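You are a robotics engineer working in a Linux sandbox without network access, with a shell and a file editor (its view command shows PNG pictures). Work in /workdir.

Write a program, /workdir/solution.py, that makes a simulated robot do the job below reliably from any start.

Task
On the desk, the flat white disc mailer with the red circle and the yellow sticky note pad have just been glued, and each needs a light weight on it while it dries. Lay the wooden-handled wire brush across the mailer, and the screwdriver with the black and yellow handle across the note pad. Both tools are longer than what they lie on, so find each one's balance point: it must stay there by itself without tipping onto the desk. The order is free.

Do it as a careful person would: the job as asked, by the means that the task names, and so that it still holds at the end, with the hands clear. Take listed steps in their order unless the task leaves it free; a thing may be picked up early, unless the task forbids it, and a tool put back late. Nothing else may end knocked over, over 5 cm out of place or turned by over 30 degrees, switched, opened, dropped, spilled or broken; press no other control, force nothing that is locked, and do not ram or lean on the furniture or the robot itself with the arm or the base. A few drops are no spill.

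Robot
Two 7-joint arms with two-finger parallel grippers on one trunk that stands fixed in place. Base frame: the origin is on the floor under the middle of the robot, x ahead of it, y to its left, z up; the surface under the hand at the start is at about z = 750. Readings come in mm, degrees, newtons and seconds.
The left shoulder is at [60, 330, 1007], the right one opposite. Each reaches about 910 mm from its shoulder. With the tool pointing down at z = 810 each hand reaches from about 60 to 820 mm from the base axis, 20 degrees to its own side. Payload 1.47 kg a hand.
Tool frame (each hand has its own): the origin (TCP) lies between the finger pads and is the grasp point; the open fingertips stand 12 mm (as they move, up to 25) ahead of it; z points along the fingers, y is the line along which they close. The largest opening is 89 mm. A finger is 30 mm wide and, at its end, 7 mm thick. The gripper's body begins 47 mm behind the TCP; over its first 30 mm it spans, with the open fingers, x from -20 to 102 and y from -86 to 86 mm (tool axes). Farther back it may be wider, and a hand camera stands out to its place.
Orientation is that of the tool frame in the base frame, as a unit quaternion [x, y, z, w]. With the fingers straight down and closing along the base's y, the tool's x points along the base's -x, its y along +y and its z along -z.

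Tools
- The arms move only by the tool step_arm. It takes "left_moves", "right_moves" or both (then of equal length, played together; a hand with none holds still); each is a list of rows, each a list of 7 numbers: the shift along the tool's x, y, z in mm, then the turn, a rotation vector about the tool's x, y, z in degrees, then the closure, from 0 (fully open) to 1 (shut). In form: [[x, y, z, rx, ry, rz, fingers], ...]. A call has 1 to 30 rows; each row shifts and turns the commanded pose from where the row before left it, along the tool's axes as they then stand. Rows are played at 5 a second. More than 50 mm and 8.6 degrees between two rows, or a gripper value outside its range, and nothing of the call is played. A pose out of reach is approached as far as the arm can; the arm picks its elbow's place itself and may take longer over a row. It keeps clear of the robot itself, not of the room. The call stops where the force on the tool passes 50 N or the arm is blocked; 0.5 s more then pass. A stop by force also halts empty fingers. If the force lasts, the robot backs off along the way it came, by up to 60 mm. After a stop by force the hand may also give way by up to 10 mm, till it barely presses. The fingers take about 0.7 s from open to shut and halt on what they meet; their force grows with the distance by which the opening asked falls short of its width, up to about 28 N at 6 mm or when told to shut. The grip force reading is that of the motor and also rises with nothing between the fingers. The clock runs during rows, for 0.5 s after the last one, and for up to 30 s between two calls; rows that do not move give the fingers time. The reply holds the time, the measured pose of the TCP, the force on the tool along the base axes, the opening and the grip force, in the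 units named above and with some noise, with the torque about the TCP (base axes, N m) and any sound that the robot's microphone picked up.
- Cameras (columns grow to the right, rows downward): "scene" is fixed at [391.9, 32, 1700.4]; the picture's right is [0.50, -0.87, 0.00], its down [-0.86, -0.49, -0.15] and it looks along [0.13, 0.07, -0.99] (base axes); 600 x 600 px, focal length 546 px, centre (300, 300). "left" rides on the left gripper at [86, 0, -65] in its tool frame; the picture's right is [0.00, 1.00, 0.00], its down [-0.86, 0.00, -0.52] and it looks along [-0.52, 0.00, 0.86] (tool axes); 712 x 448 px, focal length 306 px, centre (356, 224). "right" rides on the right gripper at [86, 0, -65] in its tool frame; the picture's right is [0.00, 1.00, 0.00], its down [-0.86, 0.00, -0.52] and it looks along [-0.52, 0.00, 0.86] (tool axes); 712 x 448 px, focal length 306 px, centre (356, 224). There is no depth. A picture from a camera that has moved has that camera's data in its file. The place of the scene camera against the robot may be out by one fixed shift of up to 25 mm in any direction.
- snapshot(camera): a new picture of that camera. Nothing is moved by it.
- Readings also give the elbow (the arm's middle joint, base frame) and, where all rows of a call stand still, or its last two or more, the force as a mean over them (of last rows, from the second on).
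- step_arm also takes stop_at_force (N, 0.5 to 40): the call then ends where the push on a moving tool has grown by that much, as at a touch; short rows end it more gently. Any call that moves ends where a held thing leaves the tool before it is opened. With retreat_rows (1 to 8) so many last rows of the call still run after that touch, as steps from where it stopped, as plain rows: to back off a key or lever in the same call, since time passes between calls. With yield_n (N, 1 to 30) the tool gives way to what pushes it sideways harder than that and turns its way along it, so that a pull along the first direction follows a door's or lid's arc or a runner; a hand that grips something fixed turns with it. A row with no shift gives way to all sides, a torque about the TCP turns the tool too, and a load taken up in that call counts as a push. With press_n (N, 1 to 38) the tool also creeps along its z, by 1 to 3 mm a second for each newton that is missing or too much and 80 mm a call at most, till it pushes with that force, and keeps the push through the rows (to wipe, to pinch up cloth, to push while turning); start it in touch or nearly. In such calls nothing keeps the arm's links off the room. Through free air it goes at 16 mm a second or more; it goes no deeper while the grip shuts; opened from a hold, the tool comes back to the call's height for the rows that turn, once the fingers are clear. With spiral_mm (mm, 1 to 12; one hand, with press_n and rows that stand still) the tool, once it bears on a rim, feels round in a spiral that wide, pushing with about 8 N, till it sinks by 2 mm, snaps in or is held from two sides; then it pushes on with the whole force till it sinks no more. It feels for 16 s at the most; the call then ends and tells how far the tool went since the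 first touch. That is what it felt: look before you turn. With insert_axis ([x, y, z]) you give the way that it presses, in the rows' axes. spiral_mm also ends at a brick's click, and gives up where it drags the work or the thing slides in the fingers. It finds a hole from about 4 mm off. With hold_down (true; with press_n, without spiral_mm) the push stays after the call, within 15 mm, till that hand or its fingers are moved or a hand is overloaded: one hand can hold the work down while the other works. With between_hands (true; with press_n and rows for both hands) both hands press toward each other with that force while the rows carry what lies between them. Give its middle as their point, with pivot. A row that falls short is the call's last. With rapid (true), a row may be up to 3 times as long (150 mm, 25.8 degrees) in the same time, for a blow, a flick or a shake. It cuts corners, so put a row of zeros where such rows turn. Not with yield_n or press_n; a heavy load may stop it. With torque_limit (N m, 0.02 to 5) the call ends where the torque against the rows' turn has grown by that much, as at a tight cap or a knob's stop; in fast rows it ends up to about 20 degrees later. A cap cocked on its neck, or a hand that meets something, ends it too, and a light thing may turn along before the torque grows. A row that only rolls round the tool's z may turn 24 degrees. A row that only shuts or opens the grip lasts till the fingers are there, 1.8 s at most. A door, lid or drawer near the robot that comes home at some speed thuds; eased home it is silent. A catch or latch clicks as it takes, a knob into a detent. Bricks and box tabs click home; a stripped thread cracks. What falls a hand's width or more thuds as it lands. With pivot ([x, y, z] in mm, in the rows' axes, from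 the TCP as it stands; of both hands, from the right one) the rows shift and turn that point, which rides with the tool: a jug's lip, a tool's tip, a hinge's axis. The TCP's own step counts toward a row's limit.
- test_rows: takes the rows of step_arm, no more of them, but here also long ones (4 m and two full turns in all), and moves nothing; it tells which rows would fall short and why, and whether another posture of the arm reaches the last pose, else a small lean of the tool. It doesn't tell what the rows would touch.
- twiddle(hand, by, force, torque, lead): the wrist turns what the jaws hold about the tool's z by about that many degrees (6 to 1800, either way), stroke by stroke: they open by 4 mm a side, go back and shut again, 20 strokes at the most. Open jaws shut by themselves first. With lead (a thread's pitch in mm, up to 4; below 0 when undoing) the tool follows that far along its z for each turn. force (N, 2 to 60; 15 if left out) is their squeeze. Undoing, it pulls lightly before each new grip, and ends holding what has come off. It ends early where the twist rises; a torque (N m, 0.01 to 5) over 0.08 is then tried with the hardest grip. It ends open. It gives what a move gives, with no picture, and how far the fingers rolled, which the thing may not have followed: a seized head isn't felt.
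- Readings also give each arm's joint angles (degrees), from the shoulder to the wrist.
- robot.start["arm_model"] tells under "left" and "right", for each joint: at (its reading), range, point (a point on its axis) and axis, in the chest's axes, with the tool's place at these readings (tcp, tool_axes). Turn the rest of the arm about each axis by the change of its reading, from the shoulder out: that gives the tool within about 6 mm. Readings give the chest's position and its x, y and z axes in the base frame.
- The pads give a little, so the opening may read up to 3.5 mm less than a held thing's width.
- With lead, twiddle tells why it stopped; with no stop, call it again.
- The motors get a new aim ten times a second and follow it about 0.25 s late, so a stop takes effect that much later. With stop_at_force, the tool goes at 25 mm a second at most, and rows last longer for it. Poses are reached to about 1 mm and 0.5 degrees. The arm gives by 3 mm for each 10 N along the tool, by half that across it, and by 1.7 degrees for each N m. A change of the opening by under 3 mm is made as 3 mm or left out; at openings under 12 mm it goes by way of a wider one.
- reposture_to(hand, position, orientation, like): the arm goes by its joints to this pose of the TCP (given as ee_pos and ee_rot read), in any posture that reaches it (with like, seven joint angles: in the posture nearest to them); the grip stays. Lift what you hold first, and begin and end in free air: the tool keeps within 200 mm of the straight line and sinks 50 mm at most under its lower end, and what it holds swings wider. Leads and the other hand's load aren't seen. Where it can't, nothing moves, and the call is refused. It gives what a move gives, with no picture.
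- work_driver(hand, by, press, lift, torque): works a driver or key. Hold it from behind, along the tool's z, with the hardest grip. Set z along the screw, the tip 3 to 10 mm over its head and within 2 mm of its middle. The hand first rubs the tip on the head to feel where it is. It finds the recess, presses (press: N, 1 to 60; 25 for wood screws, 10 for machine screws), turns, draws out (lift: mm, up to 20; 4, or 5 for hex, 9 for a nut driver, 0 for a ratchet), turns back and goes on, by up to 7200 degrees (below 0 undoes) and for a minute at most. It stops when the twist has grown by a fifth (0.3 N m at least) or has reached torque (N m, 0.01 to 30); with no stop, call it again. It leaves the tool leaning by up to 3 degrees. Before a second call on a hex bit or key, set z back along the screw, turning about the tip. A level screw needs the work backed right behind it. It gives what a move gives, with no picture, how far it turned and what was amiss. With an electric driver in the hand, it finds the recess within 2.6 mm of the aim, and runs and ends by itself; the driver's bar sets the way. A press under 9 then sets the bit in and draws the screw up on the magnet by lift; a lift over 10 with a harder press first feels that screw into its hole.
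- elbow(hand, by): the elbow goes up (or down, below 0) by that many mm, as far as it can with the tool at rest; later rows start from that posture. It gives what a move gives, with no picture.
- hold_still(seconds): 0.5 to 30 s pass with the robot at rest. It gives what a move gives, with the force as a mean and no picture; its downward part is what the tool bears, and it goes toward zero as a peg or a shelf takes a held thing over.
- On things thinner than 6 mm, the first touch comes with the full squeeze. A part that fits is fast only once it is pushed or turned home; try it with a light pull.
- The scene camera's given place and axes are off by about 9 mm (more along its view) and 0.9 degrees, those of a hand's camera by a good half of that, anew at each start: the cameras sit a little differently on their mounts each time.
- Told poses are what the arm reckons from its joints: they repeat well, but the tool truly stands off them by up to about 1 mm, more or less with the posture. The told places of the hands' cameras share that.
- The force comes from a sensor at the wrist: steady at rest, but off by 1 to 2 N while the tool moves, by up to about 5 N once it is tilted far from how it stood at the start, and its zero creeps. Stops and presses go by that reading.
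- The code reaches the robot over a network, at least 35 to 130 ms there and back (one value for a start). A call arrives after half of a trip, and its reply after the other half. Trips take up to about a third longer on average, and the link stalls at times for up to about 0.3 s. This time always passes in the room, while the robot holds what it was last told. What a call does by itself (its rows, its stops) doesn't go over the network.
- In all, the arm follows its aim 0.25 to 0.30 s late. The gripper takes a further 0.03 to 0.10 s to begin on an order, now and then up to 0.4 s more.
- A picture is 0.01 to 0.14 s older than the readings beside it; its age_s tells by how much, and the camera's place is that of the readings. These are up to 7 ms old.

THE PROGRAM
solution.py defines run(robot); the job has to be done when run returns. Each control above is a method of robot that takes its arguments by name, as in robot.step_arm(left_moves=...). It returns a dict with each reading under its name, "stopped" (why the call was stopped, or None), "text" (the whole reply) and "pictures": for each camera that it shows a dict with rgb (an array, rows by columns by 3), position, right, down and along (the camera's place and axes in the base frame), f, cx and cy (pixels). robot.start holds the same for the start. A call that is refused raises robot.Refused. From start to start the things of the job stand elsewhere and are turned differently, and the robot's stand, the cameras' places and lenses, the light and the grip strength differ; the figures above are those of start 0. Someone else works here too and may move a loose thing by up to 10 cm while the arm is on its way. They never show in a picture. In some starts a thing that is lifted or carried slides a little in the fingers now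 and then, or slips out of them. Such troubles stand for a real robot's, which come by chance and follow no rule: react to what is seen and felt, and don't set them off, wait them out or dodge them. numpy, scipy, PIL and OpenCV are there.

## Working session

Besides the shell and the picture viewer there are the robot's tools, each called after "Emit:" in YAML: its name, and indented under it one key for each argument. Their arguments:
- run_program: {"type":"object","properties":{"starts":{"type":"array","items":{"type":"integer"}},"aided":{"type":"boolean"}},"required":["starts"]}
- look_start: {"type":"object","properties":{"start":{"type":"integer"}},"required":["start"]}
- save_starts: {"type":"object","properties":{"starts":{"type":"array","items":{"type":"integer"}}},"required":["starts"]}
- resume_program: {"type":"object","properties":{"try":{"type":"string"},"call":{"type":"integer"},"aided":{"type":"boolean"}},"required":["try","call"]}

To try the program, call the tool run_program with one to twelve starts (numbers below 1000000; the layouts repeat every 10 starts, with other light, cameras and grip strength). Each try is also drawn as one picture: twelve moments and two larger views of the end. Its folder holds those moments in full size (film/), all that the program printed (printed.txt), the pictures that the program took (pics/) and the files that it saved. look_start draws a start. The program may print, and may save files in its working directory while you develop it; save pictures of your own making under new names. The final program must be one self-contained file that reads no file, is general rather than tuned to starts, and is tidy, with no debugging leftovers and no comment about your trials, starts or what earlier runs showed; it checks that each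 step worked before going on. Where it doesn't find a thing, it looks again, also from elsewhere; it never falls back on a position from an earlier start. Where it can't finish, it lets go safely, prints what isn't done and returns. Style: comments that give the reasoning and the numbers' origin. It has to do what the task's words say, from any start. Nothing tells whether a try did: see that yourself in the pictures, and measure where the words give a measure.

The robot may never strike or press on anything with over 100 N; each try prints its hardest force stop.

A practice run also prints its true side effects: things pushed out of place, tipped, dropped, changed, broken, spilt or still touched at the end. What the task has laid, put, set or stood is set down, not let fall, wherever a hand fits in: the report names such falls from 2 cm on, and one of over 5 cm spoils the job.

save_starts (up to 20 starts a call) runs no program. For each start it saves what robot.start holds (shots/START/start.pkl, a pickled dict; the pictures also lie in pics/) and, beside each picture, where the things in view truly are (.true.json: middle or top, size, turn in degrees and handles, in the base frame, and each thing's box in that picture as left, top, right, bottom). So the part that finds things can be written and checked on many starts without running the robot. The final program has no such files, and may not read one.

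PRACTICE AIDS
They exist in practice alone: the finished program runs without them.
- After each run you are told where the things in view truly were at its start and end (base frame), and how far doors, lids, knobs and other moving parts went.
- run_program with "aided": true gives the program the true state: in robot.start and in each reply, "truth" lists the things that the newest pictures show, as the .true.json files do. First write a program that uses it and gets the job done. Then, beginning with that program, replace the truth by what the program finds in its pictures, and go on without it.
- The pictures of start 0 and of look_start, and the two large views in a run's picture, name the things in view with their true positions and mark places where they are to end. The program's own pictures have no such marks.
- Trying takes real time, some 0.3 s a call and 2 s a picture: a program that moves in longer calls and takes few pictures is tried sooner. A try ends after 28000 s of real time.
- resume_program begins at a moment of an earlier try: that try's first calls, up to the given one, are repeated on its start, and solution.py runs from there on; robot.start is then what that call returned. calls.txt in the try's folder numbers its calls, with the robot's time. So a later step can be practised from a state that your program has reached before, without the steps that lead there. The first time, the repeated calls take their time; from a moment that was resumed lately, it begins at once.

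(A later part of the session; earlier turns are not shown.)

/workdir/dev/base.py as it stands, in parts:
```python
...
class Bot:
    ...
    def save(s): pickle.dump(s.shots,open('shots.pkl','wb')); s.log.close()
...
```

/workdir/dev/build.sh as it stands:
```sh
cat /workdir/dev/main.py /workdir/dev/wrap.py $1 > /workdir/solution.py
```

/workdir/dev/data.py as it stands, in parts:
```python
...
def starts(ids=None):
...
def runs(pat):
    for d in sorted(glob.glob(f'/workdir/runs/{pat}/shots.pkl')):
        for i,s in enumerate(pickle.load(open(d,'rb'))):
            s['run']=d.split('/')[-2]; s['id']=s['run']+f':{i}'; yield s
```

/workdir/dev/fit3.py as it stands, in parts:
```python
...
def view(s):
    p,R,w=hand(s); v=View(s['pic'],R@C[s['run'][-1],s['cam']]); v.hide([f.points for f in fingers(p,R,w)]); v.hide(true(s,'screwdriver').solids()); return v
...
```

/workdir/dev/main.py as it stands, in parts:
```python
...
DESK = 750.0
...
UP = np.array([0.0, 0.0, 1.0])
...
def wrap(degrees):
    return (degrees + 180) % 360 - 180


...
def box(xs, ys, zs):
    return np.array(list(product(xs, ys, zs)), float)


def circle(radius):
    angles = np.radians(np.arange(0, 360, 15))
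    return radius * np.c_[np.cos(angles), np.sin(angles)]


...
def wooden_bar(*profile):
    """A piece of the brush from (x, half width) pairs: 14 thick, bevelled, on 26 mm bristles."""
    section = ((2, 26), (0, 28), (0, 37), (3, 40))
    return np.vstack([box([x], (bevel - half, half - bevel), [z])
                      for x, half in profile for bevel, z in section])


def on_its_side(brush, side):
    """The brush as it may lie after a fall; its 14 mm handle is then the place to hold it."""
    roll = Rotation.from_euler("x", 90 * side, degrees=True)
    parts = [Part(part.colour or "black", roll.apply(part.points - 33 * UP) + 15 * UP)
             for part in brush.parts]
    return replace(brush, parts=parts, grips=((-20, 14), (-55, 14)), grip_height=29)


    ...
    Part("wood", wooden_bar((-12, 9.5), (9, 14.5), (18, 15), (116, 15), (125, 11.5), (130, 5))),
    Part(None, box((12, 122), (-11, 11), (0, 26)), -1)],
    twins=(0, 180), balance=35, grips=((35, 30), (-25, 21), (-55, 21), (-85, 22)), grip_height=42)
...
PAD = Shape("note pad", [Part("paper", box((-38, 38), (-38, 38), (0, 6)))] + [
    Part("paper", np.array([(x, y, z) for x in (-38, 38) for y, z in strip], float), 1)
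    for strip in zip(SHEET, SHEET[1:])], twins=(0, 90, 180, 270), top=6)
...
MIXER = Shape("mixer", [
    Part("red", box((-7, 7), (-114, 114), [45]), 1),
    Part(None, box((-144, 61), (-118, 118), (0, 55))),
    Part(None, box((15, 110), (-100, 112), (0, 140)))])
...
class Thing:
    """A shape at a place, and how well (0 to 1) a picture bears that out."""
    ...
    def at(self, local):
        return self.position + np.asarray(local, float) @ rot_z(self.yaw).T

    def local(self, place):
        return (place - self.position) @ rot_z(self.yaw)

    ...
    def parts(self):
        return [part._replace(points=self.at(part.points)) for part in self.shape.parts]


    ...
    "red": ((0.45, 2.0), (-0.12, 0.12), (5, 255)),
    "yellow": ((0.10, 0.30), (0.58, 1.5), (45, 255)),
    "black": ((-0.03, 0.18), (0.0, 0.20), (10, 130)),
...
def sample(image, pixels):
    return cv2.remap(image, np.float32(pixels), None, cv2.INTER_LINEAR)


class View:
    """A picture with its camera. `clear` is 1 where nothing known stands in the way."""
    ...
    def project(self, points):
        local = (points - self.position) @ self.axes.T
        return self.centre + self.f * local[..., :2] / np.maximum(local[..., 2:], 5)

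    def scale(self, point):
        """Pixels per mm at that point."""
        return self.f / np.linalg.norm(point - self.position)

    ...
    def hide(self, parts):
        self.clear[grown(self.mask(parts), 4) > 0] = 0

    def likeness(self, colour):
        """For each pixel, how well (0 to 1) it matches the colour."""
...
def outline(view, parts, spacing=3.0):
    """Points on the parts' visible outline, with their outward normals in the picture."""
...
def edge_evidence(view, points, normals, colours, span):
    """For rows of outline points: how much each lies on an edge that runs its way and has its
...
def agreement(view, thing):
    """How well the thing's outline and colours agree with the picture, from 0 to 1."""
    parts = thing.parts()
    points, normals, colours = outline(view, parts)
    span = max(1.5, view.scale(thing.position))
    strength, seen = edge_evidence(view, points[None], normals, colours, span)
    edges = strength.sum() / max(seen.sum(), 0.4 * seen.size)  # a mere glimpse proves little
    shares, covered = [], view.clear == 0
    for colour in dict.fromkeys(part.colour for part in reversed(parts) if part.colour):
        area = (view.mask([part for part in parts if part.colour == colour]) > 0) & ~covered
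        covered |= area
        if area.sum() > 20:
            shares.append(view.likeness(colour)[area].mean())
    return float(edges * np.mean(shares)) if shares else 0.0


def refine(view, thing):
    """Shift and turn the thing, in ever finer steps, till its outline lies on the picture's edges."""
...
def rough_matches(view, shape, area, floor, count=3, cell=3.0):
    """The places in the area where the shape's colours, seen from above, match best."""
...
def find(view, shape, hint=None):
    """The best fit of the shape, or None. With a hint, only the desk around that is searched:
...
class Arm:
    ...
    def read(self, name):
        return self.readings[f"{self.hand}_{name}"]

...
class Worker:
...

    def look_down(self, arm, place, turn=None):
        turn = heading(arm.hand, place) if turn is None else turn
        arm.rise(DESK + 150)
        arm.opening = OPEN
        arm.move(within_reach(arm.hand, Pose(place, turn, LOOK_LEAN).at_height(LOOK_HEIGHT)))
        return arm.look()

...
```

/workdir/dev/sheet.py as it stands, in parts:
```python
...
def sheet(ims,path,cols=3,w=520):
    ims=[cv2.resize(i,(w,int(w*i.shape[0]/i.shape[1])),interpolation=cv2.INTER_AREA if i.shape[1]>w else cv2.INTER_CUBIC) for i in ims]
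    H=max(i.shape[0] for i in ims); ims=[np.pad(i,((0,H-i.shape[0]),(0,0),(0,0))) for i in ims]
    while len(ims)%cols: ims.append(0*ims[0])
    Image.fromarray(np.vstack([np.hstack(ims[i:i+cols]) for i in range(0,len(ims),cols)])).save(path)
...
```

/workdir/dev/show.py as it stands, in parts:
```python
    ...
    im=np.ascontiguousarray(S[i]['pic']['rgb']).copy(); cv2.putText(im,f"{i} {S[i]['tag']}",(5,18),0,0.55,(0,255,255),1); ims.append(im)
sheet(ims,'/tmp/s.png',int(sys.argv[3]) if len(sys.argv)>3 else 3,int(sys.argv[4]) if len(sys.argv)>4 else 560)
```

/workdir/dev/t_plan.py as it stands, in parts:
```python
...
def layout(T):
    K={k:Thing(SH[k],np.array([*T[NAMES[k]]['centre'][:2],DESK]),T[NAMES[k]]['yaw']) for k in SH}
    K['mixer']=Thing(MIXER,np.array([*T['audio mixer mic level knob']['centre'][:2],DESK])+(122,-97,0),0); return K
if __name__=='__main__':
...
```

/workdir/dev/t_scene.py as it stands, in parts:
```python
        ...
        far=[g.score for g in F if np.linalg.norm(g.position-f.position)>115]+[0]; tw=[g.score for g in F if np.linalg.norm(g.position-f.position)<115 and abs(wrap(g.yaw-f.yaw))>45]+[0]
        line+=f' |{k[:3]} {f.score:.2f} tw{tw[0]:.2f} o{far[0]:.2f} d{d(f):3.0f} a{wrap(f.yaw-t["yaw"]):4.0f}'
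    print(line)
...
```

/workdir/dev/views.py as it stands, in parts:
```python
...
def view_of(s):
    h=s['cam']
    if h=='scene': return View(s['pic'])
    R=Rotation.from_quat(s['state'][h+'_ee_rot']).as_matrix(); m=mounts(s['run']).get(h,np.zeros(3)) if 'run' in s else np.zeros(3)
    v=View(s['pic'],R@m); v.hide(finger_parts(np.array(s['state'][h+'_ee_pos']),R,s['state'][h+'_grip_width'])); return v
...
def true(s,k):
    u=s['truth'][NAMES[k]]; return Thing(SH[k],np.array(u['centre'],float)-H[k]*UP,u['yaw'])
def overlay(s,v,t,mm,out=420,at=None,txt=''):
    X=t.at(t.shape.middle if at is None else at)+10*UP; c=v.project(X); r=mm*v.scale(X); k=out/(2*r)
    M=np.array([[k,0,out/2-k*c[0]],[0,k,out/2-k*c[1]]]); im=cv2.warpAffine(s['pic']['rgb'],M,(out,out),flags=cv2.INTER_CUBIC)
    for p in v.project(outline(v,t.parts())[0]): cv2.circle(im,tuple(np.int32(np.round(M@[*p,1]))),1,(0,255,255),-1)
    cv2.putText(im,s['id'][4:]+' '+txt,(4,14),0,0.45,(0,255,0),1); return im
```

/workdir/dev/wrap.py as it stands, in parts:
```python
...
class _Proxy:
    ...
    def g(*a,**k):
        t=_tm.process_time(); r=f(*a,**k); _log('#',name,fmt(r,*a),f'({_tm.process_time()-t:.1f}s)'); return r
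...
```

```bash
cd /workdir && python3 - <<'E'
s=open('dev/main.py').read()
def rep(a,b):
    global s
    assert s.count(a)==1,a
    s=s.replace(a,b)
rep('''    """A piece of the brush from (x, half width) pairs: 14 thick, bevelled, on 26 mm bristles."""
    section = ((2, 26), (0, 28), (0, 37), (3, 40))
    return np.vstack([box([x], (bevel - half, half - bevel), [z])
''','''    """A piece of the brush from (x, half width) pairs: 14 thick and bevelled, on 20 mm bristles,
    with the handle rising by 6 more."""
    section = ((2, 20), (0, 22), (0, 31), (3, 34))
    return np.vstack([box([x], (bevel - half, half - bevel), [z + np.interp(x, (-137, -12, 9), (6, 2, 0))])
''')
rep('box((12, 122), (-11, 11), (0, 26))','box((10, 120), (-11, 11), (0, 20))')
rep('part.points - 33 * UP','part.points - 29 * UP')
rep('"yellow": ((0.10, 0.30), (0.58, 1.5), (45, 255))','"yellow": ((0.05, 0.32), (0.54, 1.5), (35, 255))')
rep('''    shares, covered = [], view.clear == 0
''','''    shares, weights, covered = [0], [1e-6], view.clear == 0
''')
rep('''        if area.sum() > 20:
            shares.append(view.likeness(colour)[area].mean())
    return float(edges * np.mean(shares)) if shares else 0.0
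''','''        if area.any():  # each colour counts alike, once 300 square mm of it are in view
            shares.append(view.likeness(colour)[area].mean())
            weights.append(min(area.sum() / view.scale(thing.position) ** 2, 300))
    return float(edges * np.average(shares, weights=weights))
''')
open('dev/main.py','w').write(s)
E
cat > dev/t_find.py <<'E'
import sys; sys.path.insert(0,'/workdir/dev')
import main; from views import *
from multiprocessing import Pool
cv2.setNumThreads(1); main.FOUND=0.0
k=sys.argv[1]; S=[s for p in sys.argv[2].split(',') for s in (runs(p) if p!='st' else (x for x in starts() if x['cam']=='scene'))][::int(sys.argv[3]) if len(sys.argv)>3 else 1]
def one(i):
    s=S[i]; v=view_of(s); t=true(s,k); sc=s['cam']=='scene'
    if 'bring' in s['tag'] and k in('screwdriver','brush'): return None
    if not sc:
        for o in ('screwdriver','brush'):
            if k in('pad','mailer') and true(s,o).position[2]>753: v.hide(true(s,o).parts())
    p=v.project(outline(v,t.parts())[0]); vis=sample(v.clear,p[None]).mean()
    f=find(v,t.shape,Thing(t.shape,t.position+(25,-20,0),t.yaw+10) if not sc else None) if vis>0.15 else None
    ok=f is not None and np.linalg.norm(f.position-t.position)<(55 if sc else 12) and (k in('pad','mailer') or abs(wrap(f.yaw-t.yaw))<6)
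    v.hide([q for q in (f if ok else t).parts() if q.colour]); v.likenesses={}; g=find(v,t.shape)
    return s['id'],s['tag'].split('/')[0],round(float(vis),2),ok,round(f.score,2) if f else 0,round(g.score,2) if g else 0,None if not g else g.at(g.shape.middle)[:2].round().tolist()
with Pool(2) as P: R=[r for r in P.map(one,range(len(S))) if r]
V=[r for r in R if r[2]>0.8]
print(k,'visible',len(V),'wrong',[r[:5] for r in V if not r[3]]); print(' true pct',np.percentile([r[4] for r in V if r[3]],[0,5,25,50]).round(2),[(r[0],r[1],r[4]) for r in sorted(V,key=lambda r:r[4])[:6]])
print(' partial',[(r[0][4:],r[2],r[3],r[4]) for r in R if 0.15<r[2]<=0.8 and r[1] in('bring','verify')][:25])
print(' false pct',np.percentile([r[5] for r in R],[50,90,99]).round(2),[(r[0],r[5],r[6]) for r in sorted(R,key=lambda r:-r[5])[:6]])
E
export OMP_NUM_THREADS=1; time python3 dev/t_find.py screwdriver '00[67]*,st'
```

```text
screwdriver visible 109 wrong []
 true pct [0.18 0.26 0.35 0.4 ] [('007_start4:3', 'inspect_mixer', 0.18), ('007_start6:18', 'g', 0.21), ('007_start7:3', 'inspect_mixer', 0.22), ('5s', 'start', 0.24), ('007_start5:4', 'inspect', 0.25), ('007_start3:3', 'inspect_mixer', 0.26)]
 partial [('start2:25', 0.59, np.True_, 0.34), ('start3:18', 0.34, np.True_, 0.23), ('start7:15', 0.72, np.True_, 0.32), ('start9:15', 0.46, np.True_, 0.14)]
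 false pct [0.09 0.12 0.15] [('007_start4:9', 0.16, [892.0, -358.0]), ('007_start8:15', 0.16, [387.0, -270.0]), ('7s', 0.15, [590.0, -346.0]), ('12s', 0.15, [896.0, -468.0]), ('006_start1:2', 0.14, [369.0, 154.0]), ('007_start3:4', 0.14, [475.0, -292.0])]
real	3m6.869s
user	5m57.302s
sys	0m0.454s
```

```bash
cd /workdir; export OMP_NUM_THREADS=1; for k in brush pad mailer; do python3 dev/t_find.py $k '00[67]*,st' 3; done 2>&1 | sed 's/np\.//g'
```

```text
brush visible 34 wrong []
 true pct [0.42 0.44 0.5  0.56] [('007_start6:16', 'survey', 0.42), ('007_start5:16', 'verify', 0.43), ('007_start3:12', 'inspect', 0.44), ('006_start0:21', 'survey', 0.46), ('006_start1:2', 'survey', 0.47), ('007_start9:11', 'inspect', 0.48)]
 partial [('start5:10', 0.23, False_, 0.11), ('start7:9', 0.27, True_, 0.33)]
 false pct [0.11 0.19 0.24] [('007_start4:10', 0.24, [407.0, 80.0]), ('007_start4:22', 0.24, [408.0, 132.0]), ('007_start4:1', 0.23, [398.0, -492.0]), ('006_start0:21', 0.2, [652.0, 269.0]), ('006_start1:2', 0.2, [347.0, -115.0]), ('0s', 0.2, [412.0, 134.0])]
pad visible 29 wrong [('007_start6:10', 'survey', 1.0, False_, 0.4), ('007_start8:10', 'survey', 1.0, False_, 0.4)]
 true pct [0.36 0.41 0.53 0.64] [('007_start8:16', 'survey', 0.36), ('007_start6:16', 'survey', 0.39), ('007_start6:10', 'survey', 0.4), ('007_start8:10', 'survey', 0.4), ('006_start0:15', 'survey', 0.45), ('006_start0:21', 'survey', 0.45)]
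 partial [('start0:9', 0.21, True, 0.15), ('start0:12', 0.3, True, 0.36), ('start1:8', 0.73, True, 0.64), ('start2:15', 0.72, True, 0.74), ('start2:24', 0.23, False_, 0.06), ('start3:9', 0.18, False_, 0.17), ('start3:18', 0.19, False_, 0.1), ('start4:31', 0.55, True, 0.45), ('start5:16', 0.42, True, 0.49), ('start7:9', 0.72, True, 0.72), ('start7:15', 0.26, True, 0.42), ('start9:8', 0.71, True, 0.66)]
 false pct [0.25 0.38 0.53] [('007_start9:8', 0.55, [321.0, -77.0]), ('007_start4:31', 0.52, [625.0, 75.0]), ('007_start3:18', 0.5, [553.0, 94.0]), ('007_start6:7', 0.44, [594.0, -124.0]), ('007_start3:15', 0.4, [552.0, 90.0]), ('007_start6:10', 0.4, [594.0, -117.0])]
mailer visible 35 wrong []
 true pct [0.33 0.38 0.58 0.64] [('006_start0:21', 'survey', 0.33), ('007_start6:16', 'survey', 0.37), ('007_start8:16', 'survey', 0.38), ('007_start4:31', 'verify', 0.53), ('007_start3:18', 'verify', 0.56), ('006_start0:3', 'inspect_mixer', 0.57)]
 partial [('start1:14', 0.62, True, 0.55), ('start2:24', 0.55, True, 0.41), ('start3:15', 0.61, True, 0.2), ('start7:9', 0.79, True, 0.65), ('start9:8', 0.51, True, 0.56), ('start9:14', 0.58, True, 0.42)]
 false pct [0.09 0.19 0.31] [('007_start8:13', 0.36, [686.0, 334.0]), ('007_start9:8', 0.29, [376.0, -71.0]), ('007_start4:4', 0.23, [326.0, 91.0]), ('007_start4:16', 0.22, [547.0, 320.0]), ('12s', 0.22, [959.0, -421.0]), ('007_start7:6', 0.21, [460.0, 262.0])]
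```

```bash
cd /workdir && cat > /tmp/a.py <<'E'
import sys; sys.path.insert(0,'/workdir/dev')
from views import *
S={s['id']:s for s in runs('00[67]*')}; ims=[]
for i,k in [('007_start3:15','mailer'),('007_start2:24','mailer'),('006_start0:16','mailer'),('007_start8:13','mailer'),('006_start0:9','pad'),('007_start3:9','pad'),('006_start0:5','pad'),('007_start6:5','pad')]:
    s=S[i]; v=view_of(s); t=true(s,k)
    for o in ('screwdriver','brush'):
        if true(s,o).position[2]>753: v.hide(true(s,o).parts())
    f=refine(v,t); P=f.parts(); p,n,cs=outline(v,P); st,seen=edge_evidence(v,p[None],n,cs,max(1.5,v.scale(f.position)))
    print(i,round(f.score,2),[(str(c),round(float(st[0,cs==c].sum()/max(1,seen[0,cs==c].sum())),2),int(seen[0,cs==c].sum())) for c in set(cs)],len(p))
    s2=dict(s,pic=dict(rgb=np.uint8(s['pic']['rgb']*(0.5+0.5*v.clear[...,None]))))
    ims.append(overlay(s2,v,f,130 if k=='mailer' else 70,txt=f'{f.score:.2f} {t.local(f.position)[:2].round(1)}'))
for i in('007_start9:8','007_start4:31','007_start3:18','007_start6:7'):
    s=S[i]; v=view_of(s); v.hide(true(s,'pad').parts()); f=find(v,PAD); ims.append(overlay(s,v,f,110,txt=f'{f.score:.2f}'))
sheet(ims,'/tmp/s.png',4,400)
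E
python3 /tmp/a.py
```

```text
007_start3:15 0.36 [('white', 0.45, 277), ('red', 0.02, 6)] 475
007_start2:24 0.41 [('white', 0.45, 224), ('red', 0.35, 34)] 467
006_start0:16 0.59 [('white', 0.67, 400), ('red', 0.43, 67)] 467
007_start8:13 0.47 [('white', 0.53, 205), ('red', 0.46, 67)] 475
006_start0:9 0.23 [('paper', 0.49, 33)] 175
007_start3:9 0.2 [('paper', 0.46, 32)] 175
006_start0:5 0.52 [('paper', 0.53, 175)] 175
007_start6:5 0.54 [('paper', 0.56, 174)] 174
```

View /tmp/s.png

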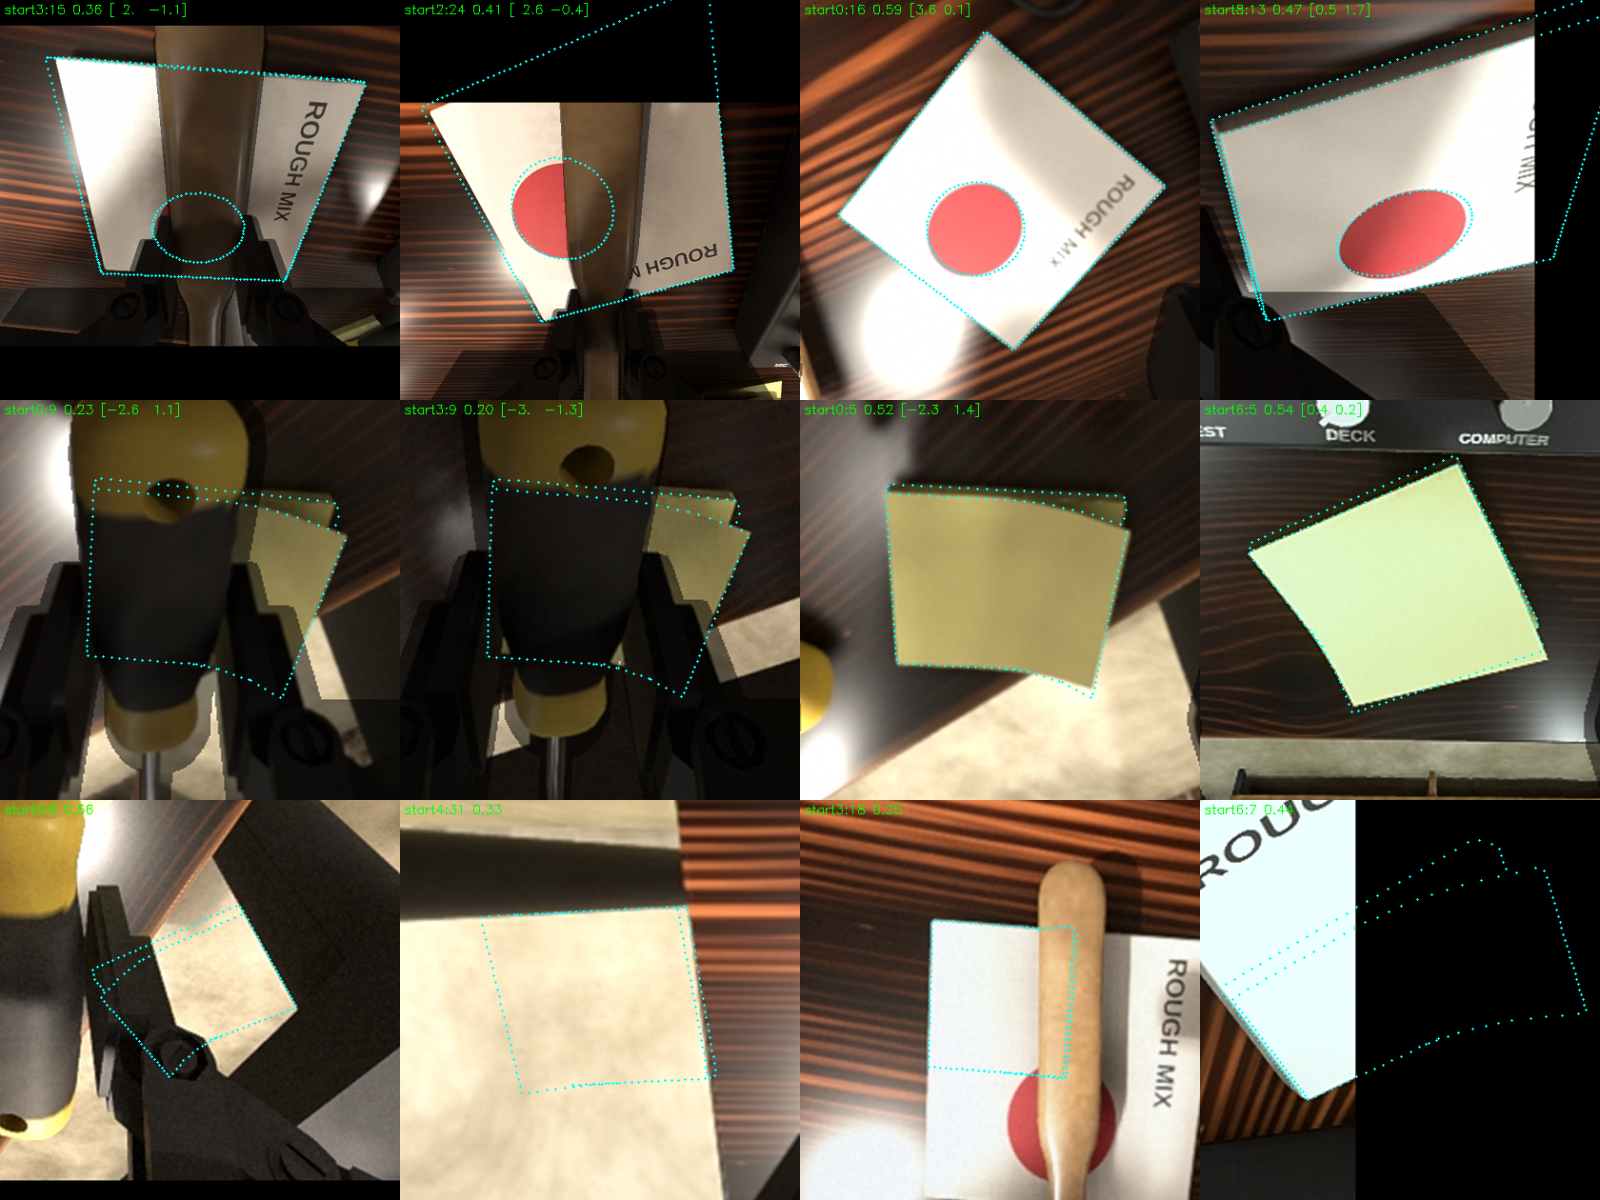

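```bash
cd /workdir && cat > /tmp/a.py <<'E'
import sys; sys.path.insert(0,'/workdir/dev')
from views import *
import itertools
W=np.full((520,1500,3),255,np.uint8); plans=[]
def dot(px,c):
    L=np.log(px+10); a=L[0]-L[1]; b=L[1]-L[2]
    cv2.circle(W,(int(px[1]*2.8),int(480-b*700)),2,c,-1); cv2.circle(W,(int(1000+a*1500),int(480-b*700)),2,c,-1) if px[1]>190 else 0
for s in itertools.chain(runs('00[67]*'),starts()):
    v=view_of(s) if 'run' in s or s['cam']=='scene' else View(s['pic']); T=s['truth']; t=true(s,'pad'); c=v.project(t.position)
    M=np.array([*T['audio mixer mic level knob']['centre'][:2],DESK])+(122,-97,0)
    if 'run' in s and s['cam']!='scene' and 'look_down' in s['tag']:
        X,Y=np.meshgrid(np.arange(-400,300.),np.arange(-400,650.),indexing='ij'); px=v.project(M+np.stack([X,Y,0*X],-1)); im=sample(v.rgb,px); im[sample(v.clear,px)<0.99]=np.nan; plans.append(im.astype(np.float16)[::2,::2])
    for dy in(0,150,300):
        p=v.project(M+(-340,dy,0))
        if sample(v.clear,p[None,None])[0,0]>0.99: dot(sample(v.rgb,p[None,None])[0,0],(150,150,150))
    if 'bring' in s['tag'] or true(s,'screwdriver').position[2]>753 or not(40<c[0]<v.rgb.shape[1]-40 and 40<c[1]<v.rgb.shape[0]-120): continue
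    f=next(rough_matches(v,PAD,(t.position[:2]-35,t.position[:2]+35),DESK,1))
    if refine(v,f).score<0.45: continue
    for o in((0,0,6),(18,18,6),(-18,-18,6)): dot(sample(v.rgb,v.project(f.at(o))[None,None])[0,0],(255,0,0) if s['cam']=='scene' else (0,0,255))
for b in np.arange(0,0.7,0.1): cv2.line(W,(0,int(480-b*700)),(1500,int(480-b*700)),(200,230,200)); cv2.putText(W,'%.1f'%b,(0,int(480-b*700)),0,0.4,(0,0,0))
for g in range(50,256,25): cv2.putText(W,'|%d'%g,(int(g*2.8),510),0,0.4,(0,0,0))
for a in(-0.1,0,0.1,0.2): cv2.putText(W,'|%.1f'%a,(int(1000+a*1500),510),0,0.4,(0,0,0))
P=np.uint8(np.nan_to_num(np.nanmedian(np.float32(plans),0))); P=cv2.resize(P,(1050,700))
for x in range(-400,300,50): cv2.putText(P,'_%d'%x,(0,x+400),0,0.4,(0,255,0))
for y in range(-400,650,50): cv2.putText(P,'|%d'%y,(y+400,12),0,0.4,(0,255,0))
Image.fromarray(np.vstack([W,np.pad(P,((0,0),(0,450),(0,0)))])).save('/tmp/s.png')
E
python3 /tmp/a.py 2>&1 | grep -v -i -E 'warn|nanmed'
```

```text
Traceback (most recent call last):
  File "/tmp/a.py", line 10, in <module>
    M=np.array([*T['audio mixer mic level knob']['centre'][:2],DESK])+(122,-97,0)
                 ~^^^^^^^^^^^^^^^^^^^^^^^^^^^^^^
KeyError: 'audio mixer mic level knob'
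```

View /tmp/s.png

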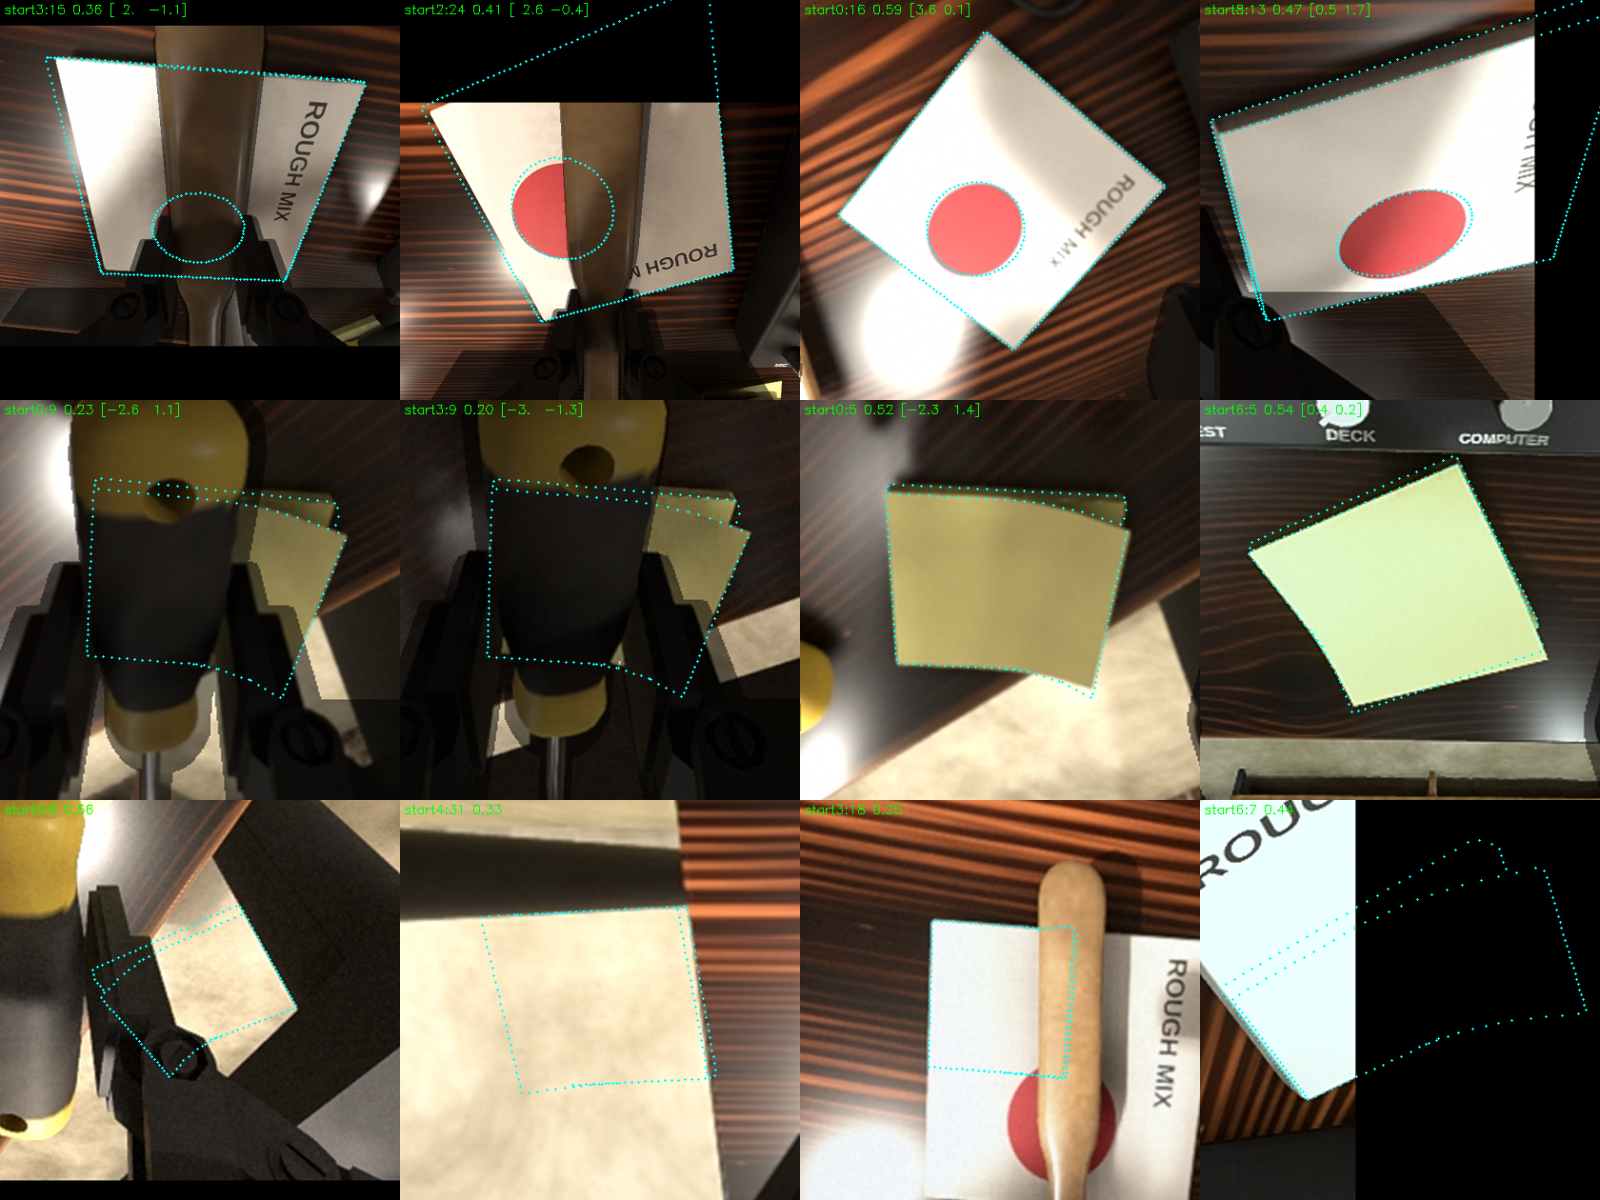

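```bash
cd /workdir && cat >> dev/views.py <<'E'
KNOB=[(583,-130),(533,-180),(583,-180),(483,-130),(583,-130),(483,-180),(533,-230),(583,-180),(533,-180),(533,-180)]
def mixer_of(s):
    n=int(s['run'].split('start')[1]) if 'run' in s else int(s['id'][:-1]); return Thing(MIXER,np.array([*KNOB[n%10],DESK])+(122,-97,0),0)
E
sed -i "s/    M=np.array.*/    M=mixer_of(s).position/" /tmp/a.py; sed -i "s/Image.fromarray(\(.*\)).save/Image.fromarray(\1).resize((1125,915)).save/" /tmp/a.py; python3 /tmp/a.py 2>&1 | grep -v -i -E 'warn|nanmed'; ls -la /tmp/s.png
```

```text
-rw-r--r-- 1 agent agent 456036 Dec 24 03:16 /tmp/s.png
```

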